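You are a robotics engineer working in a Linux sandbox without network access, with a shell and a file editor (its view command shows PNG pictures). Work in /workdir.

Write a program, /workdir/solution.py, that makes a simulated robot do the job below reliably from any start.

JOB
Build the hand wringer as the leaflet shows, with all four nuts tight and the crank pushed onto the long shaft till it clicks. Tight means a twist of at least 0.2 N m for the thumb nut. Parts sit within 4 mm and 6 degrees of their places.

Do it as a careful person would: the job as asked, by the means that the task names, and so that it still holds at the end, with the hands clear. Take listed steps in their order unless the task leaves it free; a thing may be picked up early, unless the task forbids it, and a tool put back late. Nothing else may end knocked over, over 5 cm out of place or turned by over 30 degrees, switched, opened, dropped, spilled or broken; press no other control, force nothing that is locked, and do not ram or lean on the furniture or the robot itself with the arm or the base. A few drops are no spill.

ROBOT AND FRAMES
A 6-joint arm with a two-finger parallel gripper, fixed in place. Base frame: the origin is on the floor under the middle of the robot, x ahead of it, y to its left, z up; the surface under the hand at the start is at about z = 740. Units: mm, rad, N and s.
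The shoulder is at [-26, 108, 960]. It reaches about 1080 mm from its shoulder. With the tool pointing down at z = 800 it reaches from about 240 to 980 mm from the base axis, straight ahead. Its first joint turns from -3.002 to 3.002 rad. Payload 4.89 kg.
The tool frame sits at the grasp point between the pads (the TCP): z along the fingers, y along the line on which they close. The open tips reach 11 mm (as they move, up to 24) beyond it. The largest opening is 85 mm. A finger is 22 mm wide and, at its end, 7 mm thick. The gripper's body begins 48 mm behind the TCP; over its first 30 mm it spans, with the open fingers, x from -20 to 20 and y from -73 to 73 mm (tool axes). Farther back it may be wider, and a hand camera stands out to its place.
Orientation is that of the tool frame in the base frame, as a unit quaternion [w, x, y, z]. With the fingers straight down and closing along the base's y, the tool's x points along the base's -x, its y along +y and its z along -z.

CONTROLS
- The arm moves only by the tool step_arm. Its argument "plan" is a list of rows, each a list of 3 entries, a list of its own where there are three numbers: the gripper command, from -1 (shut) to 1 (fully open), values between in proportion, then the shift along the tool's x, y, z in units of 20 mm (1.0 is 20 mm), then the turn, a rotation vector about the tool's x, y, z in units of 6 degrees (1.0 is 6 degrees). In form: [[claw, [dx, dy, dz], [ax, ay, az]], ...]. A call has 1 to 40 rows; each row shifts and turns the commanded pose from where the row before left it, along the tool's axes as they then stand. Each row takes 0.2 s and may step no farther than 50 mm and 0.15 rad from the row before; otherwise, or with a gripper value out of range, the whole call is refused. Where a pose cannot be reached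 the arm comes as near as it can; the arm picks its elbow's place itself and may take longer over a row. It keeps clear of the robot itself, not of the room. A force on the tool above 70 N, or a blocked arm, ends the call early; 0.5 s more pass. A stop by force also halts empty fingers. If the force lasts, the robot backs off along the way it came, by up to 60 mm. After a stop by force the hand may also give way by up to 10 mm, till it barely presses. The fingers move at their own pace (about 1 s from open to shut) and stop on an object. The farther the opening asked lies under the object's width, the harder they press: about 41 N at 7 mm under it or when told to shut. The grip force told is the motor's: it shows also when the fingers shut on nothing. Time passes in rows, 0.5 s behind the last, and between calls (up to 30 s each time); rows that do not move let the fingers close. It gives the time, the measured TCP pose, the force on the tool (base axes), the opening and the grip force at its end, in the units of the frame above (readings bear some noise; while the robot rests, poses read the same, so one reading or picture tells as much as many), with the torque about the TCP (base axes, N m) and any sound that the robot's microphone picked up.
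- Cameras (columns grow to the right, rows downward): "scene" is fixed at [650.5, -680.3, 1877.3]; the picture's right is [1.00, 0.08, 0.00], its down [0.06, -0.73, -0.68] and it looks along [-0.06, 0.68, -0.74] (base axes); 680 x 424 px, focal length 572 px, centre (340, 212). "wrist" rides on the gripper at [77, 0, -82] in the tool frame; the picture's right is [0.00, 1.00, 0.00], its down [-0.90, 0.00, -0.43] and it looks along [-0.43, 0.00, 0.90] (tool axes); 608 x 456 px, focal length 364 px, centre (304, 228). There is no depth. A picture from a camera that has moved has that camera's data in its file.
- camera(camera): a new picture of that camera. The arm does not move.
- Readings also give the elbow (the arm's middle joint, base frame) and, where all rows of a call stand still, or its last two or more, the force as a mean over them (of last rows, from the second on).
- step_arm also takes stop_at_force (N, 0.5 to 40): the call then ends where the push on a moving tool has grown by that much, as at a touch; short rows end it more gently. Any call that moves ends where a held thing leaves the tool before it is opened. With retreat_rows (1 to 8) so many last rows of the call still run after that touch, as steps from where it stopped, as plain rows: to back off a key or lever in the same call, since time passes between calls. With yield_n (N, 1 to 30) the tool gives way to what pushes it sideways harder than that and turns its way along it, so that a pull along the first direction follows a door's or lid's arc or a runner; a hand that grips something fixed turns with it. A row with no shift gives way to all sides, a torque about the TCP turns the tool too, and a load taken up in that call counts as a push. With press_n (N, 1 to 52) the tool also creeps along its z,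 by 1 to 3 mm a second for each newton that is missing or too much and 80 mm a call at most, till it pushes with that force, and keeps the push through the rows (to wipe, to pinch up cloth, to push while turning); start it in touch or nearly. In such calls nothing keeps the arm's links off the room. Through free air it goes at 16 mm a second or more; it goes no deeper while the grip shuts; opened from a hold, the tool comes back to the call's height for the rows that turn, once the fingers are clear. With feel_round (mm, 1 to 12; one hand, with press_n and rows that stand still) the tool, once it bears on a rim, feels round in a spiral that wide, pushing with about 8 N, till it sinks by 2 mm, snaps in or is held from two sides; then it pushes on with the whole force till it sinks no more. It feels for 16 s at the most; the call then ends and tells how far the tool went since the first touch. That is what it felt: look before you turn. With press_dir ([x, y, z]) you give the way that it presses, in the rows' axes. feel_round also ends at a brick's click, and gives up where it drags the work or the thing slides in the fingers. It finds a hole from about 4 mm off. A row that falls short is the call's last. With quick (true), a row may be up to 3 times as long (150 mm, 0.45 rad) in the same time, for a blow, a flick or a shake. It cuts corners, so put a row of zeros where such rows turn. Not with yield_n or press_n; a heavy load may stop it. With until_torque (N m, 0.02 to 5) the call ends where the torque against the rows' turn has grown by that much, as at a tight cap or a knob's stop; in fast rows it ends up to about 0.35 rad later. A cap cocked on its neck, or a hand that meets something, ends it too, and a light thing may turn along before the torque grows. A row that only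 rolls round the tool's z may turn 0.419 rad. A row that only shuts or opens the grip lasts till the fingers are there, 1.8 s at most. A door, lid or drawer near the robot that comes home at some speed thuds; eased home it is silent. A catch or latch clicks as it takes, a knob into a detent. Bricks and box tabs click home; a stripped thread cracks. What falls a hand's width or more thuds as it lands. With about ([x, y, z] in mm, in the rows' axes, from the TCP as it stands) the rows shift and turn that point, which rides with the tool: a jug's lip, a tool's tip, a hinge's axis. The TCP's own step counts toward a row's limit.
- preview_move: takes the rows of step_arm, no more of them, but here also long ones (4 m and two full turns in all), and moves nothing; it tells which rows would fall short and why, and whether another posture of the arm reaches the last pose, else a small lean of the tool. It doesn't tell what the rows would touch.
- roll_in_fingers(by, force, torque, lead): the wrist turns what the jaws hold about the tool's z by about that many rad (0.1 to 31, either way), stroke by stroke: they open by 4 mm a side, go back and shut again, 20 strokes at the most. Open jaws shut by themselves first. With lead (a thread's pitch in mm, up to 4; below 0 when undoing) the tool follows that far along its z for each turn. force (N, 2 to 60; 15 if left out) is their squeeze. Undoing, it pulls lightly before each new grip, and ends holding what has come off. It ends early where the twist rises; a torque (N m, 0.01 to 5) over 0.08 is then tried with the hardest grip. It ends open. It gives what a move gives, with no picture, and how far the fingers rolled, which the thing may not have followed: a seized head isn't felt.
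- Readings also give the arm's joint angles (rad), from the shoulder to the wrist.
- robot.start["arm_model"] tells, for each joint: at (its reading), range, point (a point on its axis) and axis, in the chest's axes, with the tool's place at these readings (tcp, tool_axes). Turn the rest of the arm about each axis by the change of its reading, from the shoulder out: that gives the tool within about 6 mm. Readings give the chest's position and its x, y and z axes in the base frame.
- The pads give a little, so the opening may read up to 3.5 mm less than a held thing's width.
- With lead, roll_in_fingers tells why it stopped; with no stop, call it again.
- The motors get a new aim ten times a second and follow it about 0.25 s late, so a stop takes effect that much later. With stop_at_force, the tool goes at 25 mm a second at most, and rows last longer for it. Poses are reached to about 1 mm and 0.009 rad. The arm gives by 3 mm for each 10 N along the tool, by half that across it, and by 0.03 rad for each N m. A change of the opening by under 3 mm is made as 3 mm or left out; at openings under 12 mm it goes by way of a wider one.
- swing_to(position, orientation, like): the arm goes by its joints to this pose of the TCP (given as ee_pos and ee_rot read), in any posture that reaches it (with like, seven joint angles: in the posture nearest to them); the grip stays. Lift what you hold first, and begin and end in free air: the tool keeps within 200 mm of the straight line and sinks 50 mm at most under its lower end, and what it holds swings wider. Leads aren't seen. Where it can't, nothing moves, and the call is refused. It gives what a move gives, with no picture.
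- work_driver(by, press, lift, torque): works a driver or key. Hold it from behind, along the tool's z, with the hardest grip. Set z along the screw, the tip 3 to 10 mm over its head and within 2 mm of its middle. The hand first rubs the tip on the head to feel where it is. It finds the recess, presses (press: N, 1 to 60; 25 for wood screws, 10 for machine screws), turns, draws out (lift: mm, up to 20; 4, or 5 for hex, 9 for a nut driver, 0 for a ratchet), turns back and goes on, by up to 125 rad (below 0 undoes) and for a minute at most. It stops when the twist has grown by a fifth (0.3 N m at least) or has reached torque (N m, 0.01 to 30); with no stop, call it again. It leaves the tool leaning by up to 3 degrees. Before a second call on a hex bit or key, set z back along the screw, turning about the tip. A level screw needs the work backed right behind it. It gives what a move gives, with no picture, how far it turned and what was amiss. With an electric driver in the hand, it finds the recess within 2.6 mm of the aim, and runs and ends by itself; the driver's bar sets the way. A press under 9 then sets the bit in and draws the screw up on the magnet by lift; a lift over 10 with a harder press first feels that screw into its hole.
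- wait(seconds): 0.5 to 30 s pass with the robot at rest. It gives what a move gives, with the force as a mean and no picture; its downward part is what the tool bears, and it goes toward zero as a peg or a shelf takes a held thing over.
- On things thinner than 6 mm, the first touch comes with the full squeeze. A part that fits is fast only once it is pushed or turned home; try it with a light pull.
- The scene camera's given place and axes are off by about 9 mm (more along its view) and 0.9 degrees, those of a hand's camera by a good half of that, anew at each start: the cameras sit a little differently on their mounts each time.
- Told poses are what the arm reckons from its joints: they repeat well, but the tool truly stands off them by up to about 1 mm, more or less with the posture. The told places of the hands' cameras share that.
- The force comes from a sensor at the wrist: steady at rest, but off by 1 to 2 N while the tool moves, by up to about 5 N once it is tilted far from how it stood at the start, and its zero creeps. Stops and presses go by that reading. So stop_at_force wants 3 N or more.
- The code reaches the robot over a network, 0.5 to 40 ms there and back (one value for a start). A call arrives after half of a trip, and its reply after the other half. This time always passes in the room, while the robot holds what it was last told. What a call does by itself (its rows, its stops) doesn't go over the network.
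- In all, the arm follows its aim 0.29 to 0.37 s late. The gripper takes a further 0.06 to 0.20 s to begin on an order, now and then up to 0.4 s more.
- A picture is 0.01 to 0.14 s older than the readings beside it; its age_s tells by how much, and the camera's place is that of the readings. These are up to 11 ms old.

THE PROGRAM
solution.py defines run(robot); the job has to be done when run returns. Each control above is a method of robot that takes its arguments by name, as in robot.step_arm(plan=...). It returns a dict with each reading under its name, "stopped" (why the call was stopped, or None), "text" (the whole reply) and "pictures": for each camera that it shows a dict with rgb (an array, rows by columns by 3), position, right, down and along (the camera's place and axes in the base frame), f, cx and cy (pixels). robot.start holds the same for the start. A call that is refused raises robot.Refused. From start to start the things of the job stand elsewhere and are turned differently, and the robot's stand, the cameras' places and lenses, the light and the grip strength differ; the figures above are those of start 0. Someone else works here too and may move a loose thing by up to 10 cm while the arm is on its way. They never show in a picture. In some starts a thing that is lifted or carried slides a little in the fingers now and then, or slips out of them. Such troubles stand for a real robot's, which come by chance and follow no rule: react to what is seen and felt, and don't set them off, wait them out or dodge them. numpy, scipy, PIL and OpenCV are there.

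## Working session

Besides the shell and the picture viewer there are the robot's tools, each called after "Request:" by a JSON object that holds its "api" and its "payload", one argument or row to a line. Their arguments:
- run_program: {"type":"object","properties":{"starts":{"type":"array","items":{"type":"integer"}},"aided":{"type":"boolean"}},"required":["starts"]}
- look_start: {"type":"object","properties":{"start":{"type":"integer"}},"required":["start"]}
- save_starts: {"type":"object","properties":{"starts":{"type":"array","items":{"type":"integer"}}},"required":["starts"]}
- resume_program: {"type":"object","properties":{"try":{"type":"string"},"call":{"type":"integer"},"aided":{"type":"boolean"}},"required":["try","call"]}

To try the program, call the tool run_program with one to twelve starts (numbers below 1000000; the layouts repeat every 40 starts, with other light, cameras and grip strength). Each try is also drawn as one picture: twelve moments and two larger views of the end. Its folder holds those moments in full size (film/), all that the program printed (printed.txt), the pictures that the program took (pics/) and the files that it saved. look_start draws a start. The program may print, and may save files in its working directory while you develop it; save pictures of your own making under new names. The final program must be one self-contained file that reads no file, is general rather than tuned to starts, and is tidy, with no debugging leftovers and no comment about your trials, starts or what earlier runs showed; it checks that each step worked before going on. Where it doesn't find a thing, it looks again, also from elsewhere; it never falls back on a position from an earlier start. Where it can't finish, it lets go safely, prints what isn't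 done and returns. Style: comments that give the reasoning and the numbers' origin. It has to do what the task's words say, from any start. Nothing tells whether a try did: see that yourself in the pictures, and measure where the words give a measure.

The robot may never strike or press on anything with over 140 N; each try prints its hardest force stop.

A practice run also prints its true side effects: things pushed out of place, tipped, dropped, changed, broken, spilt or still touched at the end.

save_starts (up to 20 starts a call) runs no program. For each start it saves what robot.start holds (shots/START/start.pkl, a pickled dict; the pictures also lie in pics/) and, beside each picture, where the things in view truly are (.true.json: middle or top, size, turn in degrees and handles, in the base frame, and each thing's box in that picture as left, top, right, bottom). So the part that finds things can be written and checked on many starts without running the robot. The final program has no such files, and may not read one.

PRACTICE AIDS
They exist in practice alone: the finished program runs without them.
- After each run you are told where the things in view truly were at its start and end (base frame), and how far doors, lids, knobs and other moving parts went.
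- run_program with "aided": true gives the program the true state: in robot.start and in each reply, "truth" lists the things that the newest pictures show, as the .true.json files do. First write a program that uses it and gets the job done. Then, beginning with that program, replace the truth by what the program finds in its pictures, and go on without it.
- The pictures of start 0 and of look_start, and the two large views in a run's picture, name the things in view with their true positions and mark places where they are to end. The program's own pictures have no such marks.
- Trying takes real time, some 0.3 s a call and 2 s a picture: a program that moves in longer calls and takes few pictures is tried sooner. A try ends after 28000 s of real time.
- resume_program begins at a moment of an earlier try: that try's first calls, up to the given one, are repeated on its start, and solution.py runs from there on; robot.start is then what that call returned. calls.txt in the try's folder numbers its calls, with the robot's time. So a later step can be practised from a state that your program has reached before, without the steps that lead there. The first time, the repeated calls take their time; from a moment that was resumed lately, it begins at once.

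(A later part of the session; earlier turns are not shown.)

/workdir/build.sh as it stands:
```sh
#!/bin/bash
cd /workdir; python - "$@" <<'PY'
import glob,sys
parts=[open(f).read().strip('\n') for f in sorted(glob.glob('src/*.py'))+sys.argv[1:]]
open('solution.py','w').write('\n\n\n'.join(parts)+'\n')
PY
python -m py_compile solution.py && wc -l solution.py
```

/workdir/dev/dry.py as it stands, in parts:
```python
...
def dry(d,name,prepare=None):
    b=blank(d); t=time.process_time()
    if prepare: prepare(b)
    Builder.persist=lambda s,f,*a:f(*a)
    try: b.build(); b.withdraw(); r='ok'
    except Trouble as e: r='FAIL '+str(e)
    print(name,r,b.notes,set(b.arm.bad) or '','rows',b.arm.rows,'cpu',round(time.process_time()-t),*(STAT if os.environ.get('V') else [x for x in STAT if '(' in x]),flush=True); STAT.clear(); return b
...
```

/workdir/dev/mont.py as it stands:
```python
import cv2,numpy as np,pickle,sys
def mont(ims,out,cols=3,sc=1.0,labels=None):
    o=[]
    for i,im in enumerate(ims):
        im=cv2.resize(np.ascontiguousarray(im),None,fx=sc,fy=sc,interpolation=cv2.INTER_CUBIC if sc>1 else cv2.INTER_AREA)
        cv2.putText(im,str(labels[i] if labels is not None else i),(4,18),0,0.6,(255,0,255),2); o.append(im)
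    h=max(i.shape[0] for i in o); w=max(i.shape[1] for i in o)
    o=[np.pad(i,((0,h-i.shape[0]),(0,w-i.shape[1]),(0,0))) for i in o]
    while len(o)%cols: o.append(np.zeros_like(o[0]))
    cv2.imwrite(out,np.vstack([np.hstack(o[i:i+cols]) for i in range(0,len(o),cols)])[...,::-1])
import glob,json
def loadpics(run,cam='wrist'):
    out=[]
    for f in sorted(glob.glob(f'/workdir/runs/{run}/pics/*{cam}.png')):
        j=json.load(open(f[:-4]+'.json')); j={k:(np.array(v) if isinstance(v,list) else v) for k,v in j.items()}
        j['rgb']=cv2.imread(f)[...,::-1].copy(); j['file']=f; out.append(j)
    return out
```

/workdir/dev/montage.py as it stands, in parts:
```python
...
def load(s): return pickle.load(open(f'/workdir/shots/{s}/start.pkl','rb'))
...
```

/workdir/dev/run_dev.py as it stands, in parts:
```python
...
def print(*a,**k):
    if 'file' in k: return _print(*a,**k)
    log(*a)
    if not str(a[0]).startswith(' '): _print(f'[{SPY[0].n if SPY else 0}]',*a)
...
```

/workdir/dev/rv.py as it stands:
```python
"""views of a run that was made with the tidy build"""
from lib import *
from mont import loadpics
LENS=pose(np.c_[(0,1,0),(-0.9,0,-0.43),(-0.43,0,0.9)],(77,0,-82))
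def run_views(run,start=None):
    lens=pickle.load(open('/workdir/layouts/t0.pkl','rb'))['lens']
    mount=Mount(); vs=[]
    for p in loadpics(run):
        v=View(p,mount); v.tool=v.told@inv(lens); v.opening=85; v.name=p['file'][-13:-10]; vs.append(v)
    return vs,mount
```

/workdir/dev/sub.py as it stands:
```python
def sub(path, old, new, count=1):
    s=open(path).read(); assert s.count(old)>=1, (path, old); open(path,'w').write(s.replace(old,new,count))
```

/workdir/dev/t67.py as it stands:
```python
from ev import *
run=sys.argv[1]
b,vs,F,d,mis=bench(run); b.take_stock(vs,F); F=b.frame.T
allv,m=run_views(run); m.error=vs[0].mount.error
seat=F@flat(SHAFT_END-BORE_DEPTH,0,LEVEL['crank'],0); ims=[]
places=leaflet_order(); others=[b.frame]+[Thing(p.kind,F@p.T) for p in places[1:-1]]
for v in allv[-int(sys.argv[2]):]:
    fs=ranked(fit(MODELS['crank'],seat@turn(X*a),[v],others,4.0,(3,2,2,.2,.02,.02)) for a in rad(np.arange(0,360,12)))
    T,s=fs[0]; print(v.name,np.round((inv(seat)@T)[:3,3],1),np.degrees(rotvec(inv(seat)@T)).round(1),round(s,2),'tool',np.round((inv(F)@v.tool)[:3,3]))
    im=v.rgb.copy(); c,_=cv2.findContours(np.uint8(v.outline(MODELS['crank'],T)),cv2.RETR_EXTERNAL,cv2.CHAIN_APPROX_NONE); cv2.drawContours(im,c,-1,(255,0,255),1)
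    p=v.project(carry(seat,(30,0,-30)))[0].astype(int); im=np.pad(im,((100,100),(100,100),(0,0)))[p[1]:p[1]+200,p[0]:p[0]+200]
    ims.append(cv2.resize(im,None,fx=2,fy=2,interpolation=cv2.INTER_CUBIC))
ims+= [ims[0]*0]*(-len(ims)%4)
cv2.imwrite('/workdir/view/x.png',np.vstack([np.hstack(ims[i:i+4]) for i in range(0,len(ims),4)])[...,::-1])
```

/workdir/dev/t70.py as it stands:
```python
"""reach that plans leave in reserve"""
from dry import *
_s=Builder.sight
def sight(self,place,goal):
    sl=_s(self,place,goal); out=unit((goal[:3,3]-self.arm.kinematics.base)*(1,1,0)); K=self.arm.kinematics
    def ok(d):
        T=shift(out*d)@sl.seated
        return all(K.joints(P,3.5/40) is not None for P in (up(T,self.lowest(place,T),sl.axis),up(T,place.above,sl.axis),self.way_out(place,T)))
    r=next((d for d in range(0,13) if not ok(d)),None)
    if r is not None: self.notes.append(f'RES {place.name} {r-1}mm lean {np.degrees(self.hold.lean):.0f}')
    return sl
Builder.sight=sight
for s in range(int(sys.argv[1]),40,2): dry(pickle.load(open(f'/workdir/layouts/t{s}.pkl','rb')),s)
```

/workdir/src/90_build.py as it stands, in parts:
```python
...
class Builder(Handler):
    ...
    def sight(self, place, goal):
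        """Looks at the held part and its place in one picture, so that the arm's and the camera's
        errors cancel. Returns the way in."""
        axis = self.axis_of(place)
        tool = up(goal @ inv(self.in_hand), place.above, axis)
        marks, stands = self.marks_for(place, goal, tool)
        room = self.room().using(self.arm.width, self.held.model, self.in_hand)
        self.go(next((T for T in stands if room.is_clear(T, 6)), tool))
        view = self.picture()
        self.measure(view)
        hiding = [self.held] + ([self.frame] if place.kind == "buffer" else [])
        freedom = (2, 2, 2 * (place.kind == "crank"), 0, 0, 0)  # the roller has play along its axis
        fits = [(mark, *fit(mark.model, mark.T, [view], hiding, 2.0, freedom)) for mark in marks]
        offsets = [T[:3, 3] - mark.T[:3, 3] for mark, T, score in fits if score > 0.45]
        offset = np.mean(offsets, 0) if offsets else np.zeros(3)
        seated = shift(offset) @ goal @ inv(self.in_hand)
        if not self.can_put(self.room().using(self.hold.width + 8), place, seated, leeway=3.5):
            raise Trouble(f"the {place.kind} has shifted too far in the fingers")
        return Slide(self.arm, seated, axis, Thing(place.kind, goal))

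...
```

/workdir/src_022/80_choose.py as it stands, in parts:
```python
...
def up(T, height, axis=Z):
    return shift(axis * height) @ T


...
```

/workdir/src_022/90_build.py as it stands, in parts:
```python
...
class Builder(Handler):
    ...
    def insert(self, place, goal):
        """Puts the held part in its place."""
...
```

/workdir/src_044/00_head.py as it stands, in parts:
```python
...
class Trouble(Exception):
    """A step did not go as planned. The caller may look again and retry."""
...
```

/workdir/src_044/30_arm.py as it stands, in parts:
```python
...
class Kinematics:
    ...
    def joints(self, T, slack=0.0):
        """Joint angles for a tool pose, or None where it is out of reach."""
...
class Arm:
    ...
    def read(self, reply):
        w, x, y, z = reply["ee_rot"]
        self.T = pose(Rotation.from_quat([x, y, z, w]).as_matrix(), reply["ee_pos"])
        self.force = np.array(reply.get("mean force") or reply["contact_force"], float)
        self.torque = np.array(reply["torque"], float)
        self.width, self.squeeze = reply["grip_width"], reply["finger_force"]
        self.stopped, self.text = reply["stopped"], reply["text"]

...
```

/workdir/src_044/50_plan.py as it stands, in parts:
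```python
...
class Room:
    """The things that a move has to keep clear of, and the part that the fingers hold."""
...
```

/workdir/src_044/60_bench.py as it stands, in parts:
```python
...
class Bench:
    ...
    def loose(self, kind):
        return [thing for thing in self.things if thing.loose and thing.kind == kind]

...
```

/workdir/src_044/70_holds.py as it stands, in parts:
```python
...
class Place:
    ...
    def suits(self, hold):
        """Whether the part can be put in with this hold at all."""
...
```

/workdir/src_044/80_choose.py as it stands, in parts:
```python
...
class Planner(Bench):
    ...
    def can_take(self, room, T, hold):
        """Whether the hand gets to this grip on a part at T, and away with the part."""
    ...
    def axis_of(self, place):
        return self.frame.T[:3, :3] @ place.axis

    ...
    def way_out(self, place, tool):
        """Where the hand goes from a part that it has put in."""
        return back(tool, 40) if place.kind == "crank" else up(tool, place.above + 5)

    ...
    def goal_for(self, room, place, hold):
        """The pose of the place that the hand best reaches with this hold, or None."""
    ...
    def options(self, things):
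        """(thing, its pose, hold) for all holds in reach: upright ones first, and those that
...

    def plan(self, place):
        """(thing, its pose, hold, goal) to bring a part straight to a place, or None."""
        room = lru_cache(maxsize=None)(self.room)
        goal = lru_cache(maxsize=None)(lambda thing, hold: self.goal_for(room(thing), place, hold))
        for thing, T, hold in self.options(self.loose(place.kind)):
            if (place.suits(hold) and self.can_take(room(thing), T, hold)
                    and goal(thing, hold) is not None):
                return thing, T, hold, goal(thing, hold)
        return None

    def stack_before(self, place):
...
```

```bash
cd /workdir && python - <<'E'
import sys; sys.path.insert(0,'dev')
from sub import sub
sub('src/80_choose.py','''    def plan(self, place):
        """(thing, its pose, hold, goal) to bring a part straight to a place, or None."""
        room = lru_cache(maxsize=None)(self.room)
        goal = lru_cache(maxsize=None)(lambda thing, hold: self.goal_for(room(thing), place, hold))
        for thing, T, hold in self.options(self.loose(place.kind)):
            if (place.suits(hold) and self.can_take(room(thing), T, hold)
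                    and goal(thing, hold) is not None):
                return thing, T, hold, goal(thing, hold)
        return None
''','''    def has_reserve(self, place, tool):
        """Whether the arm can go some millimetres farther, as the last look at a place may ask.
        With links of about 400 mm, an elbow bent by 0.3 rad is 9 mm short of the full stretch."""
        return all(self.arm.kinematics.joints(T, Room.SLACK)[2] > 0.3
                   for T in (up(tool, place.above, self.axis_of(place)), self.way_out(place, tool)))

    def plan(self, place):
        """(thing, its pose, hold, goal) to bring a part straight to a place, or None. A hold that
        stretches the arm is the last choice."""
        room = lru_cache(maxsize=None)(self.room)
        goal = lru_cache(maxsize=None)(lambda thing, hold: self.goal_for(room(thing), place, hold))
        stretched = None
        for thing, T, hold in self.options(self.loose(place.kind)):
            if (place.suits(hold) and self.can_take(room(thing), T, hold)
                    and goal(thing, hold) is not None):
                plan = thing, T, hold, goal(thing, hold)
                if self.has_reserve(place, goal(thing, hold) @ hold.T):
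                    return plan
                stretched = stretched or plan
        return stretched
''')
sub('src/90_build.py','''raise Trouble(f"the {place.kind} has shifted too far in the fingers")''',
'''raise Trouble(f"the {place.name} cannot be brought to its place as it is held")''')
E
./build.sh && python dev/lint.py
cat > dev/t71.py <<'E'
exec(open('t70.py').read().split("for s in range")[0])
_p=Planner.plan
def plan(self,place):
    r=_p(self,place); h=Planner.has_reserve; Planner.has_reserve=lambda *a:True; o=_p(self,place); Planner.has_reserve=h
    if r is not None and (r[2] is not o[2] or r[0] is not o[0]): self.notes.append(f'CHG {place.name} {np.degrees(o[2].lean):.0f}->{np.degrees(r[2].lean):.0f} cost {o[2].cost:.2f}->{r[2].cost:.2f}')
    return r
Planner.plan=plan
for s in range(int(sys.argv[1]),40,2): dry(pickle.load(open(f'/workdir/layouts/t{s}.pkl','rb')),s)
E
cd dev && (python t71.py 0 > /tmp/a0.txt 2>&1 & python t71.py 1 > /tmp/a1.txt 2>&1; wait); sort -n /tmp/a0.txt /tmp/a1.txt | sed 's/ cpu.*//'
```

```text
2561 solution.py
unused top ['run']
unused methods []
unused attrs set()
unused local sweep 1065 {'score'}
undefined set()
long []
Still running in the background as job /tmp/bash_jobs.1000/c3bfa529adf5 (pid 5742).
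```

```bash
cat /tmp/bash_jobs.1000/c3bfa529adf5/stdout | tail -41; cat /tmp/bash_jobs.1000/c3bfa529adf5/stderr
```

```text
long []
0 ok []  rows 6138
1 ok []  rows 6227
2 ok []  rows 6145
3 ok ['pan:18°']  rows 6090
4 ok ['RES crank 9mm lean -12']  rows 6301
5 ok ['MOVE middle block', 'MOVE upper block']  rows 6297
6 ok ['top bar:6°']  rows 6069
7 ok []  rows 6140
8 ok ['pan:-24°', 'MOVE pan', 'CHG right upper block 12->0 cost 0.21->0.25']  rows 6215
9 ok []  rows 6095
10 ok ['pan:-30°', 'MOVE pan']  rows 6300
11 ok []  rows 6080
12 ok ['upper block:-12°', 'MOVE upper block', 'buffer:-30°', 'MOVE buffer']  rows 6363
13 ok ['buffer:-40°', 'MOVE buffer', 'pan:12°', 'CHG back left nut 6->-6 cost 0.10->0.10', 'RES back right nut 10mm lean 6']  rows 6324
14 ok []  rows 6126
15 ok ['pan:-30°', 'MOVE pan']  rows 6282
16 ok ['upper block:-40°', 'MOVE upper block', 'pan:-24°', 'CHG right upper block 12->0 cost 0.21->0.25']  rows 6339
17 ok ['MOVE upper block']  rows 6219
18 ok ['pan:12°', 'MOVE middle block', 'CHG right upper block 12->0 cost 0.21->0.25', 'nut:-40°', 'MOVE nut']  rows 6613
19 ok []  rows 6068
20 ok ['pan:-6°', 'RES left middle block 11mm lean 0', 'CHG back left nut 6->-6 cost 0.10->0.10', 'span150/-6', 'CHG back right nut 0->-6 cost 0.00->0.10']  rows 6526
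21 ok ['buffer:-40°', 'MOVE buffer', 'pan:-24°', 'MOVE lower block']  rows 6398
22 ok ['pan:-6°', 'middle block:6°', 'MOVE middle block']  rows 6222
23 ok []  rows 6157
24 ok []  rows 6094
25 ok ['MOVE middle block']  rows 6222
26 ok ['pan:-40°', 'MOVE pan', 'CHG right upper block 12->0 cost 0.21->0.25']  rows 6192
27 ok []  rows 6098
28 ok []  rows 6065
29 ok ['upper block:-40°', 'MOVE upper block', 'pan:-30°', 'MOVE pan', 'CHG right buffer 0->6 cost 0.00->0.10', 'CHG back left nut 0->-6 cost 0.00->0.10', 'CHG back right nut 6->12 cost 0.10->0.21', 'span130/-12']  rows 7005
30 ok ['pan:12°', 'RES drip pan 7mm lean 12', 'CHG right lower block 0->6 cost 0.00->0.10', 'middle block:50°', 'MOVE middle block', 'CHG right buffer 0->6 cost 0.00->0.10', 'CHG back left nut 0->-6 cost 0.00->0.10', 'RES back right nut 9mm lean 6', 'span100/-6']  rows 6963
31 ok []  rows 6100
32 ok []  rows 5988
33 ok ['MOVE upper block']  rows 6308
34 ok []  rows 6177
35 ok []  rows 6112
36 ok ['pan:-24°', 'MOVE pan', 'buffer:0°']  rows 6237
37 ok ['pan:-30°', 'MOVE pan', 'CHG right middle block 6->12 cost 0.10->0.21', 'RES right upper block 9mm lean 6', 'CHG back left nut 0->-6 cost 0.00->0.10', 'span110/-12']  rows 6932
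38 ok []  rows 6073
39 ok []  rows 6027
```

Request:
{"api": "run_program", "payload": {
  "starts": [173,178,180,186,189,190,197,204,208,213,216]
}}

```text
start 173: the program ran to its end; ended at 1791 s after 830 calls; force stops 0; side effects: none; picture: runs/046_start173/film.png
truly, at the start (base frame, mm): lower bearing block middle [450.0, 610.0, 749.0], turned -42.0 degrees; middle bearing block middle [509.0, 499.0, 762.0], turned -43.0 degrees; upper bearing block middle [607.0, 477.0, 754.0], turned 161.0 degrees; rubber buffer middle [654.0, 326.0, 750.0], turned -83.0 degrees; lower bearing block middle [493.0, 564.0, 749.0], turned 100.0 degrees; middle bearing block middle [517.0, 427.0, 762.0], turned -39.0 degrees; upper bearing block middle [807.0, 435.0, 754.0], turned -138.0 degrees; rubber buffer middle [806.0, 669.0, 750.0], turned -18.0 degrees; drive roller middle [365.0, 762.0, 768.0], turned -46.0 degrees; pressure roller middle [318.0, 830.0, 768.0], turned -46.0 degrees; top bar middle [467.0, 726.0, 746.0], turned 47.0 degrees; drip pan middle [930.0, 515.0, 753.0], turned -40.0 degrees; thumb nut middle [663.0, 406.0, 748.0], turned -6.0 degrees; thumb nut middle [771.0, 387.0, 748.0], turned -125.0 degrees; thumb nut middle [761.0, 245.0, 748.0], turned -2.0 degrees; thumb nut middle [705.0, 300.0, 748.0], turned -51.0 degrees
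truly, at the end (base frame, mm): lower bearing block middle [576.0, 675.0, 824.0], turned -45.0 degrees; middle bearing block middle [576.0, 676.0, 855.0], turned -45.0 degrees; upper bearing block middle [576.0, 675.0, 892.0], turned 135.0 degrees; rubber buffer middle [745.0, 504.0, 904.0], turned -56.0 degrees; lower bearing block middle [746.0, 505.0, 824.0], turned 135.0 degrees; middle bearing block middle [746.0, 506.0, 855.0], turned -45.0 degrees; upper bearing block middle [745.0, 505.0, 891.0], turned 135.0 degrees; rubber buffer middle [575.0, 675.0, 905.0], turned -6.0 degrees; drive roller middle [670.0, 582.0, 832.0], turned -135.0 degrees; pressure roller middle [661.0, 591.0, 876.0], turned -135.0 degrees; top bar middle [661.0, 591.0, 921.0], turned -45.0 degrees; drip pan middle [661.0, 590.0, 761.0], turned 135.0 degrees; thumb nut middle [728.0, 487.0, 934.0], turned -67.0 degrees; thumb nut middle [595.0, 694.0, 935.0], turned -133.0 degrees; thumb nut middle [764.0, 524.0, 934.0], turned -155.0 degrees; thumb nut middle [558.0, 657.0, 935.0], turned -34.0 degrees
The wringer is built.

start 178: the program ran to its end; ended at 1954 s after 852 calls; force stops 0; side effects: none; picture: runs/046_start178/film.png
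truly, at the start (base frame, mm): lower bearing block middle [463.0, 454.0, 749.0], turned 129.0 degrees; middle bearing block middle [540.0, 523.0, 762.0], turned -135.0 degrees; upper bearing block middle [623.0, 319.0, 754.0], turned 129.0 degrees; rubber buffer middle [766.0, 232.0, 750.0], turned 17.0 degrees; lower bearing block middle [589.0, 434.0, 749.0], turned 169.0 degrees; middle bearing block middle [543.0, 378.0, 762.0], turned 48.0 degrees; upper bearing block middle [713.0, 282.0, 754.0], turned 73.0 degrees; rubber buffer middle [827.0, 495.0, 750.0], turned 97.0 degrees; drive roller middle [421.0, 658.0, 768.0], turned -45.0 degrees; pressure roller middle [373.0, 725.0, 768.0], turned -45.0 degrees; top bar middle [491.0, 612.0, 746.0], turned 45.0 degrees; drip pan middle [1025.0, 306.0, 753.0], turned -62.0 degrees; thumb nut middle [723.0, 147.0, 748.0], turned 172.0 degrees; thumb nut middle [900.0, 514.0, 748.0], turned 148.0 degrees; thumb nut middle [765.0, 114.0, 748.0], turned -46.0 degrees; thumb nut middle [921.0, 66.0, 748.0], turned -73.0 degrees
truly, at the end (base frame, mm): lower bearing block middle [612.0, 569.0, 824.0], turned 135.0 degrees; middle bearing block middle [781.0, 399.0, 855.0], turned -45.0 degrees; upper bearing block middle [611.0, 569.0, 892.0], turned 135.0 degrees; lower bearing block middle [781.0, 399.0, 824.0], turned 135.0 degrees; middle bearing block middle [612.0, 569.0, 855.0], turned 135.0 degrees; upper bearing block middle [781.0, 399.0, 891.0], turned 135.0 degrees; rubber buffer middle [781.0, 399.0, 904.0], turned -167.0 degrees; drive roller middle [706.0, 476.0, 832.0], turned -135.0 degrees; pressure roller middle [697.0, 483.0, 876.0], turned -135.0 degrees; top bar middle [697.0, 485.0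, 921.0], turned -45.0 degrees; drip pan middle [696.0, 485.0, 761.0], turned 135.0 degrees; thumb nut middle [800.0, 418.0, 934.0], turned 106.0 degrees; thumb nut middle [763.0, 381.0, 934.0], turned -111.0 degrees; wringer crank middle [828.0, 354.0, 799.0], turned -141.0 degrees
The wringer is built.

start 180: the program ran to its end; ended at 1933 s after 863 calls; force stops 0; side effects: none; picture: runs/046_start180/film.png
truly, at the start (base frame, mm): lower bearing block middle [371.0, 561.0, 749.0], turned -156.0 degrees; middle bearing block middle [443.0, 512.0, 762.0], turned 115.0 degrees; upper bearing block middle [542.0, 484.0, 754.0], turned -133.0 degrees; rubber buffer middle [795.0, 293.0, 750.0], turned -150.0 degrees; lower bearing block middle [439.0, 624.0, 749.0], turned -42.0 degrees; middle bearing block middle [632.0, 479.0, 762.0], turned -138.0 degrees; upper bearing block middle [637.0, 302.0, 754.0], turned -151.0 degrees; rubber buffer middle [796.0, 508.0, 750.0], turned 86.0 degrees; drive roller middle [336.0, 792.0, 768.0], turned -46.0 degrees; pressure roller middle [289.0, 860.0, 768.0], turned -46.0 degrees; top bar middle [491.0, 784.0, 746.0], turned 40.0 degrees; drip pan middle [785.0, 694.0, 753.0], turned -31.0 degrees; thumb nut middle [598.0, 425.0, 748.0], turned 175.0 degrees; thumb nut middle [842.0, 461.0, 748.0], turned -33.0 degrees; thumb nut middle [749.0, 314.0, 748.0], turned -77.0 degrees; thumb nut middle [649.0, 363.0, 748.0], turned 43.0 degrees
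truly, at the end (base frame, mm): lower bearing block middle [710.0, 541.0, 824.0], turned 135.0 degrees; middle bearing block middle [541.0, 711.0, 855.0], turned 135.0 degrees; upper bearing block middle [540.0, 710.0, 892.0], turned -45.0 degrees; rubber buffer middle [711.0, 540.0, 904.0], turned -124.0 degrees; lower bearing block middle [541.0, 711.0, 824.0], turned -45.0 degrees; middle bearing block middle [710.0, 540.0, 855.0], turned -45.0 degrees; upper bearing block middle [711.0, 541.0, 891.0], turned -45.0 degrees; rubber buffer middle [540.0, 709.0, 905.0], turned 111.0 degrees; drive roller middle [634.0, 618.0, 832.0], turned -135.0 degrees; pressure roller middle [627.0, 625.0, 876.0], turned -135.0 degrees; top bar middle [627.0, 626.0, 921.0], turned -45.0 degrees; drip pan middle [626.0, 625.0, 761.0], turned -46.0 degrees; thumb nut middle [729.0, 559.0, 934.0], turned 134.0 degrees; thumb nut middle [559.0, 729.0, 935.0], turned -31.0 degrees; thumb nut middle [522.0, 692.0, 935.0], turned -78.0 degrees; thumb nut middle [692.0, 523.0, 934.0], turned 0.0 degrees
The wringer is built.

start 186: the program ran to its end; ended at 1779 s after 811 calls; force stops 0; side effects: none; picture: runs/046_start186/film.png
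truly, at the start (base frame, mm): lower bearing block middle [443.0, 440.0, 749.0], turned -56.0 degrees; middle bearing block middle [545.0, 332.0, 762.0], turned -2.0 degrees; upper bearing block middle [671.0, 312.0, 754.0], turned 127.0 degrees; rubber buffer middle [896.0, 392.0, 750.0], turned -160.0 degrees; lower bearing block middle [536.0, 460.0, 749.0], turned -51.0 degrees; middle bearing block middle [394.0, 540.0, 762.0], turned -124.0 degrees; upper bearing block middle [593.0, 388.0, 754.0], turned -159.0 degrees; rubber buffer middle [839.0, 106.0, 750.0], turned -108.0 degrees; drive roller middle [415.0, 669.0, 768.0], turned -45.0 degrees; pressure roller middle [367.0, 736.0, 768.0], turned -45.0 degrees; top bar middle [537.0, 654.0, 746.0], turned 39.0 degrees; drip pan middle [1053.0, 373.0, 753.0], turned -8.0 degrees; thumb nut middle [730.0, 296.0, 748.0], turned -121.0 degrees; thumb nut middle [849.0, 489.0, 748.0], turned -69.0 degrees; thumb nut middle [792.0, 280.0, 748.0], turned 61.0 degrees; thumb nut middle [981.0, -9.0, 748.0], turned -170.0 degrees
truly, at the end (base frame, mm): lower bearing block middle [611.0, 570.0, 824.0], turned -45.0 degrees; middle bearing block middle [612.0, 570.0, 855.0], turned -45.0 degrees; upper bearing block middle [611.0, 570.0, 892.0], turned 135.0 degrees; rubber buffer middle [781.0, 400.0, 905.0], turned -132.0 degrees; lower bearing block middle [782.0, 400.0, 824.0], turned -45.0 degrees; middle bearing block middle [782.0, 399.0, 855.0], turned -45.0 degrees; upper bearing block middle [781.0, 400.0, 891.0], turned 135.0 degrees; drive roller middle [705.0, 477.0, 832.0], turned -135.0 degrees; pressure roller middle [698.0, 485.0, 876.0], turned -135.0 degrees; top bar middle [697.0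, 485.0, 921.0], turned -45.0 degrees; drip pan middle [697.0, 484.0, 761.0], turned -45.0 degrees; thumb nut middle [630.0, 588.0, 935.0], turned -116.0 degrees; thumb nut middle [593.0, 551.0, 935.0], turned -126.0 degrees; thumb nut middle [763.0, 381.0, 934.0], turned 28.0 degrees; thumb nut middle [800.0, 418.0, 934.0], turned 156.0 degrees; wringer crank middle [827.0, 355.0, 799.0], turned -139.0 degrees
Trying again, since the fingers did not get hold of the crank.
The wringer is built.

start 189: the program ran to its end; ended at 2187 s after 1007 calls; force stops 0; side effects: none; picture: runs/046_start189/film.png
truly, at the start (base frame, mm): lower bearing block middle [421.0, 493.0, 749.0], turned 93.0 degrees; middle bearing block middle [711.0, 380.0, 762.0], turned 124.0 degrees; upper bearing block middle [673.0, 246.0, 754.0], turned -126.0 degrees; rubber buffer middle [689.0, 306.0, 750.0], turned 51.0 degrees; lower bearing block middle [579.0, 510.0, 749.0], turned 16.0 degrees; middle bearing block middle [825.0, 325.0, 762.0], turned -47.0 degrees; upper bearing block middle [865.0, 553.0, 754.0], turned 2.0 degrees; rubber buffer middle [628.0, 314.0, 750.0], turned -80.0 degrees; drive roller middle [448.0, 705.0, 768.0], turned -45.0 degrees; pressure roller middle [400.0, 772.0, 768.0], turned -45.0 degrees; top bar middle [534.0, 645.0, 746.0], turned 37.0 degrees; drip pan middle [1019.0, 382.0, 753.0], turned 101.0 degrees; thumb nut middle [792.0, 137.0, 748.0], turned 101.0 degrees; thumb nut middle [749.0, 251.0, 748.0], turned 2.0 degrees; thumb nut middle [856.0, 125.0, 748.0], turned -46.0 degrees; thumb nut middle [952.0, 133.0, 748.0], turned -26.0 degrees
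truly, at the end (base frame, mm): lower bearing block middle [647.0, 605.0, 824.0], turned 135.0 degrees; middle bearing block middle [647.0, 604.0, 855.0], turned 135.0 degrees; upper bearing block middle [646.0, 605.0, 892.0], turned -45.0 degrees; rubber buffer middle [817.0, 436.0, 904.0], turned -98.0 degrees; lower bearing block middle [816.0, 435.0, 824.0], turned 134.0 degrees; middle bearing block middle [817.0, 435.0, 855.0], turned 135.0 degrees; upper bearing block middle [817.0, 435.0, 891.0], turned 135.0 degrees; drive roller middle [741.0, 511.0, 832.0], turned -135.0 degrees; pressure roller middle [733.0, 519.0, 876.0], turned -134.0 degrees; top bar middle [733.0, 520.0, 921.0], turned -45.0 degrees; drip pan middle [732.0, 520.0, 761.0], turned -45.0 degrees; thumb nut middle [835.0, 453.0, 934.0], turned -108.0 degrees; thumb nut middle [629.0, 586.0, 935.0], turned 20.0 degrees; thumb nut middle [798.0, 417.0, 934.0], turned -79.0 degrees; wringer crank middle [863.0, 389.0, 799.0], turned 53.0 degrees
The wringer is built.

start 190: the program ran to its end; ended at 2307 s after 1021 calls; force stops 0; side effects: none; picture: runs/046_start190/film.png
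truly, at the start (base frame, mm): lower bearing block middle [499.0, 504.0, 749.0], turned -46.0 degrees; middle bearing block middle [914.0, 429.0, 762.0], turned 11.0 degrees; upper bearing block middle [585.0, 354.0, 754.0], turned -116.0 degrees; rubber buffer middle [656.0, 353.0, 750.0], turned 44.0 degrees; lower bearing block middle [638.0, 433.0, 749.0], turned 25.0 degrees; middle bearing block middle [716.0, 317.0, 762.0], turned 82.0 degrees; upper bearing block middle [571.0, 490.0, 754.0], turned -17.0 degrees; rubber buffer middle [615.0, 281.0, 750.0], turned 93.0 degrees; drive roller middle [441.0, 693.0, 768.0], turned -45.0 degrees; pressure roller middle [392.0, 760.0, 768.0], turned -45.0 degrees; top bar middle [528.0, 646.0, 746.0], turned 45.0 degrees; drip pan middle [1032.0, 291.0, 753.0], turned -61.0 degrees; thumb nut middle [789.0, 126.0, 748.0], turned -37.0 degrees; thumb nut middle [759.0, 222.0, 748.0], turned 22.0 degrees; thumb nut middle [847.0, 364.0, 748.0], turned 122.0 degrees; thumb nut middle [877.0, 112.0, 748.0], turned 140.0 degrees
truly, at the end (base frame, mm): lower bearing block middle [647.0, 605.0, 824.0], turned -45.0 degrees; middle bearing block middle [817.0, 435.0, 855.0], turned 135.0 degrees; upper bearing block middle [817.0, 435.0, 891.0], turned 135.0 degrees; rubber buffer middle [818.0, 436.0, 904.0], turned -106.0 degrees; lower bearing block middle [817.0, 435.0, 824.0], turned 135.0 degrees; middle bearing block middle [647.0, 604.0, 855.0], turned 135.0 degrees; drive roller middle [741.0, 512.0, 832.0], turned -135.0 degrees; pressure roller middle [733.0, 519.0, 876.0], turned -134.0 degrees; top bar middle [732.0, 520.0, 921.0], turned -45.0 degrees; drip pan middle [731.0, 520.0, 761.0], turned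 134.0 degrees; thumb nut middle [665.0, 623.0, 935.0], turned -20.0 degrees; thumb nut middle [798.0, 416.0, 934.0], turned -28.0 degrees; thumb nut middle [629.0, 586.0, 935.0], turned 51.0 degrees; thumb nut middle [835.0, 453.0, 934.0], turned -50.0 degrees; wringer crank middle [862.0, 389.0, 799.0], turned -136.0 degrees
Trying again, since the part has left the fingers.
Trying again, since the fingers did not get hold of the upper block.
The wringer is built.

start 197: the program ran to its end; ended at 2280 s after 1036 calls; force stops 0; side effects: none; picture: runs/046_start197/film.png
truly, at the start (base frame, mm): lower bearing block middle [523.0, 456.0, 749.0], turned -45.0 degrees; middle bearing block middle [666.0, 290.0, 762.0], turned -44.0 degrees; upper bearing block middle [759.0, 319.0, 754.0], turned 30.0 degrees; rubber buffer middle [669.0, 401.0, 750.0], turned -45.0 degrees; lower bearing block middle [461.0, 498.0, 749.0], turned -15.0 degrees; middle bearing block middle [584.0, 423.0, 762.0], turned 90.0 degrees; upper bearing block middle [828.0, 261.0, 754.0], turned 57.0 degrees; rubber buffer middle [780.0, 218.0, 750.0], turned -76.0 degrees; drive roller middle [470.0, 663.0, 768.0], turned -51.0 degrees; pressure roller middle [430.0, 735.0, 768.0], turned -51.0 degrees; top bar middle [594.0, 630.0, 746.0], turned 48.0 degrees; drip pan middle [1035.0, 405.0, 753.0], turned 160.0 degrees; thumb nut middle [975.0, 242.0, 748.0], turned -76.0 degrees; thumb nut middle [633.0, 373.0, 748.0], turned -54.0 degrees; thumb nut middle [921.0, 293.0, 748.0], turned 137.0 degrees; thumb nut middle [784.0, 159.0, 748.0], turned 52.0 degrees
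truly, at the end (base frame, mm): lower bearing block middle [683.0, 570.0, 824.0], turned -44.0 degrees; middle bearing block middle [852.0, 400.0, 855.0], turned 135.0 degrees; upper bearing block middle [852.0, 400.0, 891.0], turned -45.0 degrees; rubber buffer middle [682.0, 570.0, 905.0], turned -23.0 degrees; lower bearing block middle [853.0, 400.0, 824.0], turned 135.0 degrees; middle bearing block middle [683.0, 570.0, 855.0], turned 135.0 degrees; upper bearing block middle [682.0, 570.0, 892.0], turned 135.0 degrees; rubber buffer middle [853.0, 400.0, 904.0], turned 145.0 degrees; drive roller middle [777.0, 477.0, 832.0], turned -135.0 degrees; pressure roller middle [767.0, 485.0, 876.0], turned -135.0 degrees; top bar middle [768.0, 485.0, 921.0], turned -45.0 degrees; drip pan middle [766.0, 485.0, 761.0], turned 135.0 degrees; thumb nut middle [664.0, 551.0, 935.0], turned -48.0 degrees; thumb nut middle [701.0, 588.0, 935.0], turned -57.0 degrees; thumb nut middle [834.0, 381.0, 934.0], turned 72.0 degrees; thumb nut middle [870.0, 418.0, 934.0], turned 4.0 degrees
Trying again, since the part has left the fingers.
Trying again, since the part has left the fingers.
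The wringer is built.

start 204: the program ran to its end; ended at 1942 s after 860 calls; force stops 0; side effects: none; picture: runs/046_start204/film.png
truly, at the start (base frame, mm): lower bearing block middle [581.0, -76.0, 749.0], turned 47.0 degrees; middle bearing block middle [632.0, -22.0, 762.0], turned -44.0 degrees; upper bearing block middle [482.0, -163.0, 754.0], turned -38.0 degrees; rubber buffer middle [673.0, -619.0, 750.0], turned -59.0 degrees; lower bearing block middle [619.0, -165.0, 749.0], turned 45.0 degrees; middle bearing block middle [553.0, -186.0, 762.0], turned -88.0 degrees; upper bearing block middle [323.0, -337.0, 754.0], turned -34.0 degrees; rubber buffer middle [497.0, -316.0, 750.0], turned 146.0 degrees; drive roller middle [882.0, -61.0, 768.0], turned -135.0 degrees; pressure roller middle [950.0, -13.0, 768.0], turned -135.0 degrees; top bar middle [809.0, -112.0, 746.0], turned -45.0 degrees; drip pan middle [495.0, -658.0, 753.0], turned -94.0 degrees; thumb nut middle [628.0, -497.0, 748.0], turned 5.0 degrees; thumb nut middle [497.0, -428.0, 748.0], turned 15.0 degrees; thumb nut middle [398.0, -279.0, 748.0], turned 180.0 degrees; thumb nut middle [251.0, -651.0, 748.0], turned 162.0 degrees
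truly, at the end (base frame, mm): lower bearing block middle [746.0, -223.0, 824.0], turned 45.0 degrees; middle bearing block middle [575.0, -393.0, 855.0], turned -135.0 degrees; upper bearing block middle [576.0, -392.0, 892.0], turned 45.0 degrees; rubber buffer middle [576.0, -393.0, 905.0], turned -56.0 degrees; lower bearing block middle [576.0, -393.0, 824.0], turned 45.0 degrees; middle bearing block middle [745.0, -222.0, 855.0], turned -135.0 degrees; upper bearing block middle [746.0, -222.0, 891.0], turned -135.0 degrees; rubber buffer middle [746.0, -221.0, 904.0], turned 150.0 degrees; drive roller middle [652.0, -316.0, 832.0], turned -45.0 degrees; pressure roller middle [660.0, -307.0, 876.0], turned -45.0 degrees; top bar middle [661.0, -308.0, 921.0], turned 45.0 degrees; drip pan middle [661.0, -308.0, 761.0], turned 45.0 degrees; thumb nut middle [595.0, -411.0, 935.0], turned 132.0 degrees; thumb nut middle [728.0, -204.0, 934.0], turned 167.0 degrees; thumb nut middle [764.0, -241.0, 934.0], turned 38.0 degrees; thumb nut middle [558.0, -374.0, 935.0], turned -41.0 degrees
The wringer is built.

start 208: the program ran to its end; ended at 1852 s after 865 calls; force stops 0; side effects: none; picture: runs/046_start208/film.png
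truly, at the start (base frame, mm): lower bearing block middle [531.0, 367.0, 749.0], turned 13.0 degrees; middle bearing block middle [743.0, 609.0, 762.0], turned -154.0 degrees; upper bearing block middle [397.0, 481.0, 754.0], turned -3.0 degrees; rubber buffer middle [828.0, 538.0, 750.0], turned -139.0 degrees; lower bearing block middle [598.0, 307.0, 749.0], turned -126.0 degrees; middle bearing block middle [895.0, 362.0, 762.0], turned -64.0 degrees; upper bearing block middle [774.0, 97.0, 754.0], turned -176.0 degrees; rubber buffer middle [623.0, 374.0, 750.0], turned -7.0 degrees; drive roller middle [449.0, 703.0, 768.0], turned -43.0 degrees; pressure roller middle [398.0, 768.0, 768.0], turned -43.0 degrees; top bar middle [513.0, 631.0, 746.0], turned 40.0 degrees; drip pan middle [1039.0, 320.0, 753.0], turned -88.0 degrees; thumb nut middle [595.0, 416.0, 748.0], turned 107.0 degrees; thumb nut middle [694.0, 326.0, 748.0], turned -12.0 degrees; thumb nut middle [700.0, 212.0, 748.0], turned -14.0 degrees; thumb nut middle [764.0, 280.0, 748.0], turned -1.0 degrees
truly, at the end (base frame, mm): lower bearing block middle [782.0, 400.0, 824.0], turned -45.0 degrees; middle bearing block middle [781.0, 399.0, 855.0], turned 135.0 degrees; upper bearing block middle [611.0, 570.0, 892.0], turned -45.0 degrees; rubber buffer middle [781.0, 399.0, 904.0], turned 157.0 degrees; lower bearing block middle [612.0, 569.0, 824.0], turned -45.0 degrees; middle bearing block middle [612.0, 569.0, 855.0], turned -45.0 degrees; upper bearing block middle [781.0, 399.0, 891.0], turned -45.0 degrees; rubber buffer middle [611.0, 571.0, 905.0], turned 23.0 degrees; drive roller middle [706.0, 476.0, 832.0], turned -135.0 degrees; pressure roller middle [696.0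, 485.0, 876.0], turned -135.0 degrees; top bar middle [697.0, 485.0, 921.0], turned -45.0 degrees; drip pan middle [696.0, 485.0, 761.0], turned -45.0 degrees; thumb nut middle [630.0, 588.0, 935.0], turned 87.0 degrees; thumb nut middle [593.0, 551.0, 935.0], turned 3.0 degrees; thumb nut middle [763.0, 381.0, 934.0], turned -68.0 degrees; thumb nut middle [800.0, 418.0, 934.0], turned -64.0 degrees
Trying again, since the fingers did not get hold of the lower block.
Trying again, since the part has left the fingers.
The wringer is built.

start 213: the program ran to its end; ended at 1966 s after 869 calls; force stops 0; side effects: none; picture: runs/046_start213/film.png
truly, at the start (base frame, mm): lower bearing block middle [450.0, 610.0, 749.0], turned -42.0 degrees; middle bearing block middle [509.0, 499.0, 762.0], turned -43.0 degrees; upper bearing block middle [607.0, 477.0, 754.0], turned 161.0 degrees; rubber buffer middle [654.0, 326.0, 750.0], turned -83.0 degrees; lower bearing block middle [493.0, 564.0, 749.0], turned 100.0 degrees; middle bearing block middle [517.0, 427.0, 762.0], turned -39.0 degrees; upper bearing block middle [807.0, 435.0, 754.0], turned -138.0 degrees; rubber buffer middle [806.0, 669.0, 750.0], turned -18.0 degrees; drive roller middle [365.0, 762.0, 768.0], turned -46.0 degrees; pressure roller middle [318.0, 830.0, 768.0], turned -46.0 degrees; top bar middle [467.0, 726.0, 746.0], turned 47.0 degrees; drip pan middle [930.0, 515.0, 753.0], turned -40.0 degrees; thumb nut middle [663.0, 406.0, 748.0], turned -6.0 degrees; thumb nut middle [771.0, 387.0, 748.0], turned -125.0 degrees; thumb nut middle [761.0, 245.0, 748.0], turned -2.0 degrees; thumb nut middle [705.0, 300.0, 748.0], turned -51.0 degrees
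truly, at the end (base frame, mm): lower bearing block middle [576.0, 675.0, 824.0], turned -45.0 degrees; middle bearing block middle [576.0, 675.0, 855.0], turned -45.0 degrees; upper bearing block middle [576.0, 676.0, 892.0], turned 135.0 degrees; rubber buffer middle [576.0, 676.0, 905.0], turned -64.0 degrees; lower bearing block middle [745.0, 505.0, 824.0], turned 135.0 degrees; middle bearing block middle [746.0, 505.0, 855.0], turned -45.0 degrees; upper bearing block middle [747.0, 506.0, 891.0], turned 135.0 degrees; rubber buffer middle [747.0, 505.0, 904.0], turned -6.0 degrees; drive roller middle [670.0, 582.0, 832.0], turned -135.0 degrees; pressure roller middle [662.0, 589.0, 876.0], turned -135.0 degrees; top bar middle [661.0, 591.0, 921.0], turned -45.0 degrees; drip pan middle [660.0, 590.0, 761.0], turned 135.0 degrees; thumb nut middle [728.0, 487.0, 934.0], turned -74.0 degrees; thumb nut middle [558.0, 657.0, 935.0], turned -110.0 degrees; thumb nut middle [595.0, 694.0, 935.0], turned 9.0 degrees; thumb nut middle [764.0, 524.0, 934.0], turned 150.0 degrees
Trying again, since the fingers did not get hold of the upper block.
Trying again, since the part has left the fingers.
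The wringer is built.

start 216: the program ran to its end; ended at 2016 s after 932 calls; force stops 0; side effects: none; picture: runs/046_start216/film.png
truly, at the start (base frame, mm): lower bearing block middle [623.0, 347.0, 749.0], turned 106.0 degrees; middle bearing block middle [684.0, 642.0, 762.0], turned -179.0 degrees; upper bearing block middle [877.0, 577.0, 754.0], turned -34.0 degrees; rubber buffer middle [738.0, 294.0, 750.0], turned -49.0 degrees; lower bearing block middle [501.0, 406.0, 749.0], turned -141.0 degrees; middle bearing block middle [555.0, 280.0, 762.0], turned 66.0 degrees; upper bearing block middle [644.0, 217.0, 754.0], turned 140.0 degrees; rubber buffer middle [817.0, 300.0, 750.0], turned 136.0 degrees; drive roller middle [413.0, 655.0, 768.0], turned -42.0 degrees; pressure roller middle [361.0, 719.0, 768.0], turned -42.0 degrees; top bar middle [527.0, 639.0, 746.0], turned -139.0 degrees; drip pan middle [973.0, 354.0, 753.0], turned 19.0 degrees; thumb nut middle [690.0, 181.0, 748.0], turned 95.0 degrees; thumb nut middle [706.0, 247.0, 748.0], turned 132.0 degrees; thumb nut middle [757.0, 161.0, 748.0], turned -164.0 degrees; thumb nut middle [1018.0, 141.0, 748.0], turned -64.0 degrees
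truly, at the end (base frame, mm): lower bearing block middle [612.0, 569.0, 824.0], turned 134.0 degrees; middle bearing block middle [782.0, 399.0, 855.0], turned 135.0 degrees; upper bearing block middle [782.0, 399.0, 892.0], turned -45.0 degrees; rubber buffer middle [610.0, 568.0, 904.0], turned -17.0 degrees; lower bearing block middle [781.0, 400.0, 824.0], turned -45.0 degrees; middle bearing block middle [611.0, 568.0, 855.0], turned -45.0 degrees; upper bearing block middle [611.0, 569.0, 891.0], turned 135.0 degrees; rubber buffer middle [781.0, 398.0, 905.0], turned 155.0 degrees; drive roller middle [706.0, 476.0, 832.0], turned -135.0 degrees; pressure roller middle [698.0, 483.0, 876.0], turned -135.0 degrees; top bar middle [697.0, 484.0, 921.0], turned 135.0 degrees; drip pan middle [696.0, 484.0, 761.0], turned -45.0 degrees; thumb nut middle [630.0, 588.0, 934.0], turned -51.0 degrees; thumb nut middle [763.0, 381.0, 935.0], turned -113.0 degrees; thumb nut middle [800.0, 418.0, 935.0], turned -18.0 degrees; thumb nut middle [593.0, 551.0, 934.0], turned 131.0 degrees
Trying again, since the part has left the fingers.
The wringer is built.
```

```bash
cd /workdir && cmp solution.py runs/046_start216/solution.py && echo identical && rm -rf src_046 && cp -r src src_046; ls runs/046_start178/film; python - <<'E'
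from PIL import Image
print(Image.open('/workdir/runs/046_start178/film.png').size)
E
cd dev; for s in 178 180 186 189 190 197 204 208 213 216; do echo -n "$s: "; python t67.py 046_start$s 1; cp ../view/x.png ../view/c$s.png; done
```

```text
identical
00_0s.png
01_70s.png
02_127s.png
03_188s.png
04_296s.png
05_460s.png
06_716s.png
07_931s.png
08_1149s.png
09_1347s.png
10_1659s.png
11_1954s.png
(1280, 1000)
178: 916 [ 0.8  0.2 -0.4] [-0.2  0.4 -0.2] 0.76 tool [187.  -6. 287.]
180: 926 [ 0.5  1.6 -0.5] [-1.7  0.3 -0.1] 0.72 tool [187.  -5. 288.]
186: 871 [-0.4  1.7 -0.2] [-0.9  0.1 -0. ] 0.78 tool [187.  -6. 288.]
189: 581 [0. 0. 0.] [0. 0. 0.] 0.0 tool [-81. -59. 385.]
190: 642 [0. 0. 0.] [0. 0. 0.] 0.0 tool [-81. -59. 384.]
197: 589 [0. 0. 0.] [0. 0. 0.] 0.0 tool [-120.  -33.  258.]
204: 923 [ 0.5 -0.7 -0. ] [-1.6  0.  -0.1] 0.81 tool [187.  -6. 288.]
208: 927 [ 1.1  0.8 -0.2] [-1.2  0.1 -0.1] 0.8 tool [187.  -6. 288.]
213: 929 [ 0.7  0.6 -0.3] [-1.3  0.1 -0. ] 0.78 tool [186.  -5. 288.]
216: 992 [ 0.4  1.1 -0.2] [ 1.2 -0.1 -0.1] 0.77 tool [187.  -6. 287.]Traceback (most recent call last):
  File "/workdir/dev/t67.py", line 12, in <module>
    ims.append(cv2.resize(im,None,fx=2,fy=2,interpolation=cv2.INTER_CUBIC))
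               ~~~~~~~~~~^^^^^^^^^^^^^^^^^^^^^^^^^^^^^^^^^^^^^^^^^^^^^^^^^
cv2.error: OpenCV(4.12.0) /io/opencv/modules/imgproc/src/resize.cpp:4208: error: (-215:Assertion failed) !ssize.empty() in function 'resize'

Traceback (most recent call last):
  File "/workdir/dev/t67.py", line 12, in <module>
    ims.append(cv2.resize(im,None,fx=2,fy=2,interpolation=cv2.INTER_CUBIC))
               ~~~~~~~~~~^^^^^^^^^^^^^^^^^^^^^^^^^^^^^^^^^^^^^^^^^^^^^^^^^
cv2.error: OpenCV(4.12.0) /io/opencv/modules/imgproc/src/resize.cpp:4208: error: (-215:Assertion failed) !ssize.empty() in function 'resize'

Traceback (most recent call last):
  File "/workdir/dev/t67.py", line 12, in <module>
    ims.append(cv2.resize(im,None,fx=2,fy=2,interpolation=cv2.INTER_CUBIC))
               ~~~~~~~~~~^^^^^^^^^^^^^^^^^^^^^^^^^^^^^^^^^^^^^^^^^^^^^^^^^
cv2.error: OpenCV(4.12.0) /io/opencv/modules/imgproc/src/resize.cpp:4208: error: (-215:Assertion failed) !ssize.empty() in function 'resize'
```

View /workdir/runs/046_start189/film.png

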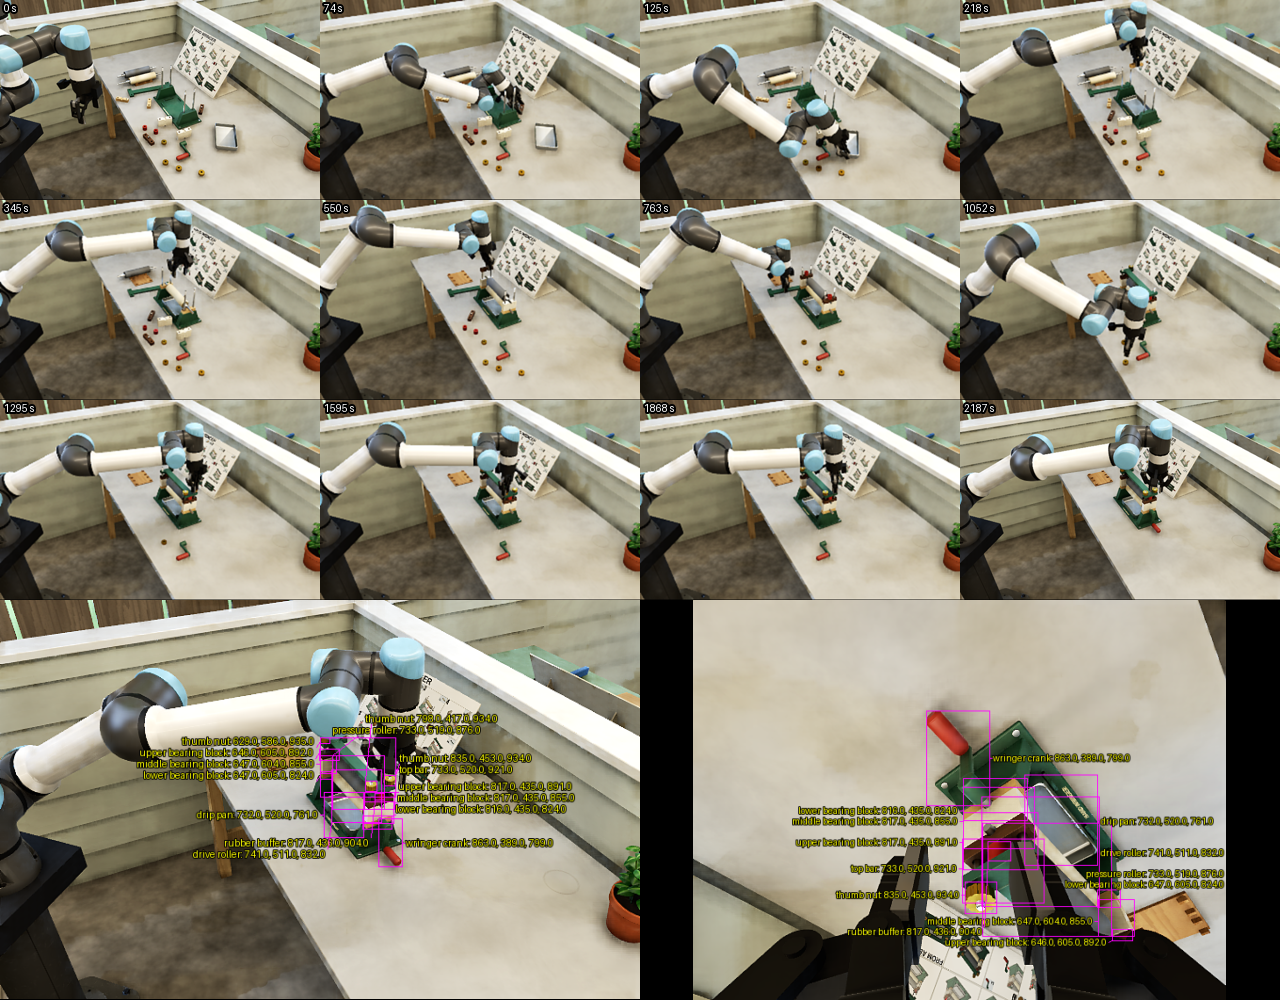

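```bash
cd /workdir && grep -n "def loadpics" -A8 dev/mont.py; python - <<'E'
import sys; sys.path.insert(0,'dev')
from sub import sub
sub('dev/rv.py',"for p in loadpics(run):","for p in sorted(loadpics(run),key=lambda p:int(p['file'].split('/')[-1].split('_')[0])):")
sub('dev/rv.py',"p['file'][-13:-10]","p['file'].split('/')[-1].split('_')[0]")
E
cd dev; for s in 189 190 197; do echo -n "$s: "; python t67.py 046_start$s 1; done
cd ..; python - <<'E'
from PIL import Image, ImageDraw
import glob
ss=[178,180,186,189,190,197,204,208,213,216]
W,H=480,330
im=Image.new('RGB',(W*4,H*5))
for i,s in enumerate(ss):
    a=Image.open(sorted(glob.glob(f'runs/046_start{s}/film/*'))[-1]).convert('RGB').resize((W,H))
    b=Image.open(max(glob.glob(f'runs/046_start{s}/pics/*wrist.png'),key=lambda f:int(f.split('/')[-1].split('_')[0]))).convert('RGB').resize((W,H))
    ImageDraw.Draw(a).text((5,5),str(s),fill=(255,0,0))
    im.paste(a,((i%2)*2*W,(i//2)*H)); im.paste(b,((i%2)*2*W+W,(i//2)*H))
im.save('view/ends46.png')
E
grep -n "open(\|pickle\|imwrite\|truth" solution.py
```

```text
12:def loadpics(run,cam='wrist'):
13-    out=[]
14-    for f in sorted(glob.glob(f'/workdir/runs/{run}/pics/*{cam}.png')):
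15-        j=json.load(open(f[:-4]+'.json')); j={k:(np.array(v) if isinstance(v,list) else v) for k,v in j.items()}
16-        j['rgb']=cv2.imread(f)[...,::-1].copy(); j['file']=f; out.append(j)
17-    return out
189: 1070 [ 0.7 -0.3 -0.6] [1.1 0.3 0.1] 0.74 tool [235. -53. 270.]
190: 1088 [0.7 0.9 0.4] [-2.7  0.   0.2] 0.79 tool [234. -53. 270.]
197: 1100 [1.  0.4 0.2] [-1.3  0.3 -0.1] 0.76 tool [257. -72. 253.]
```

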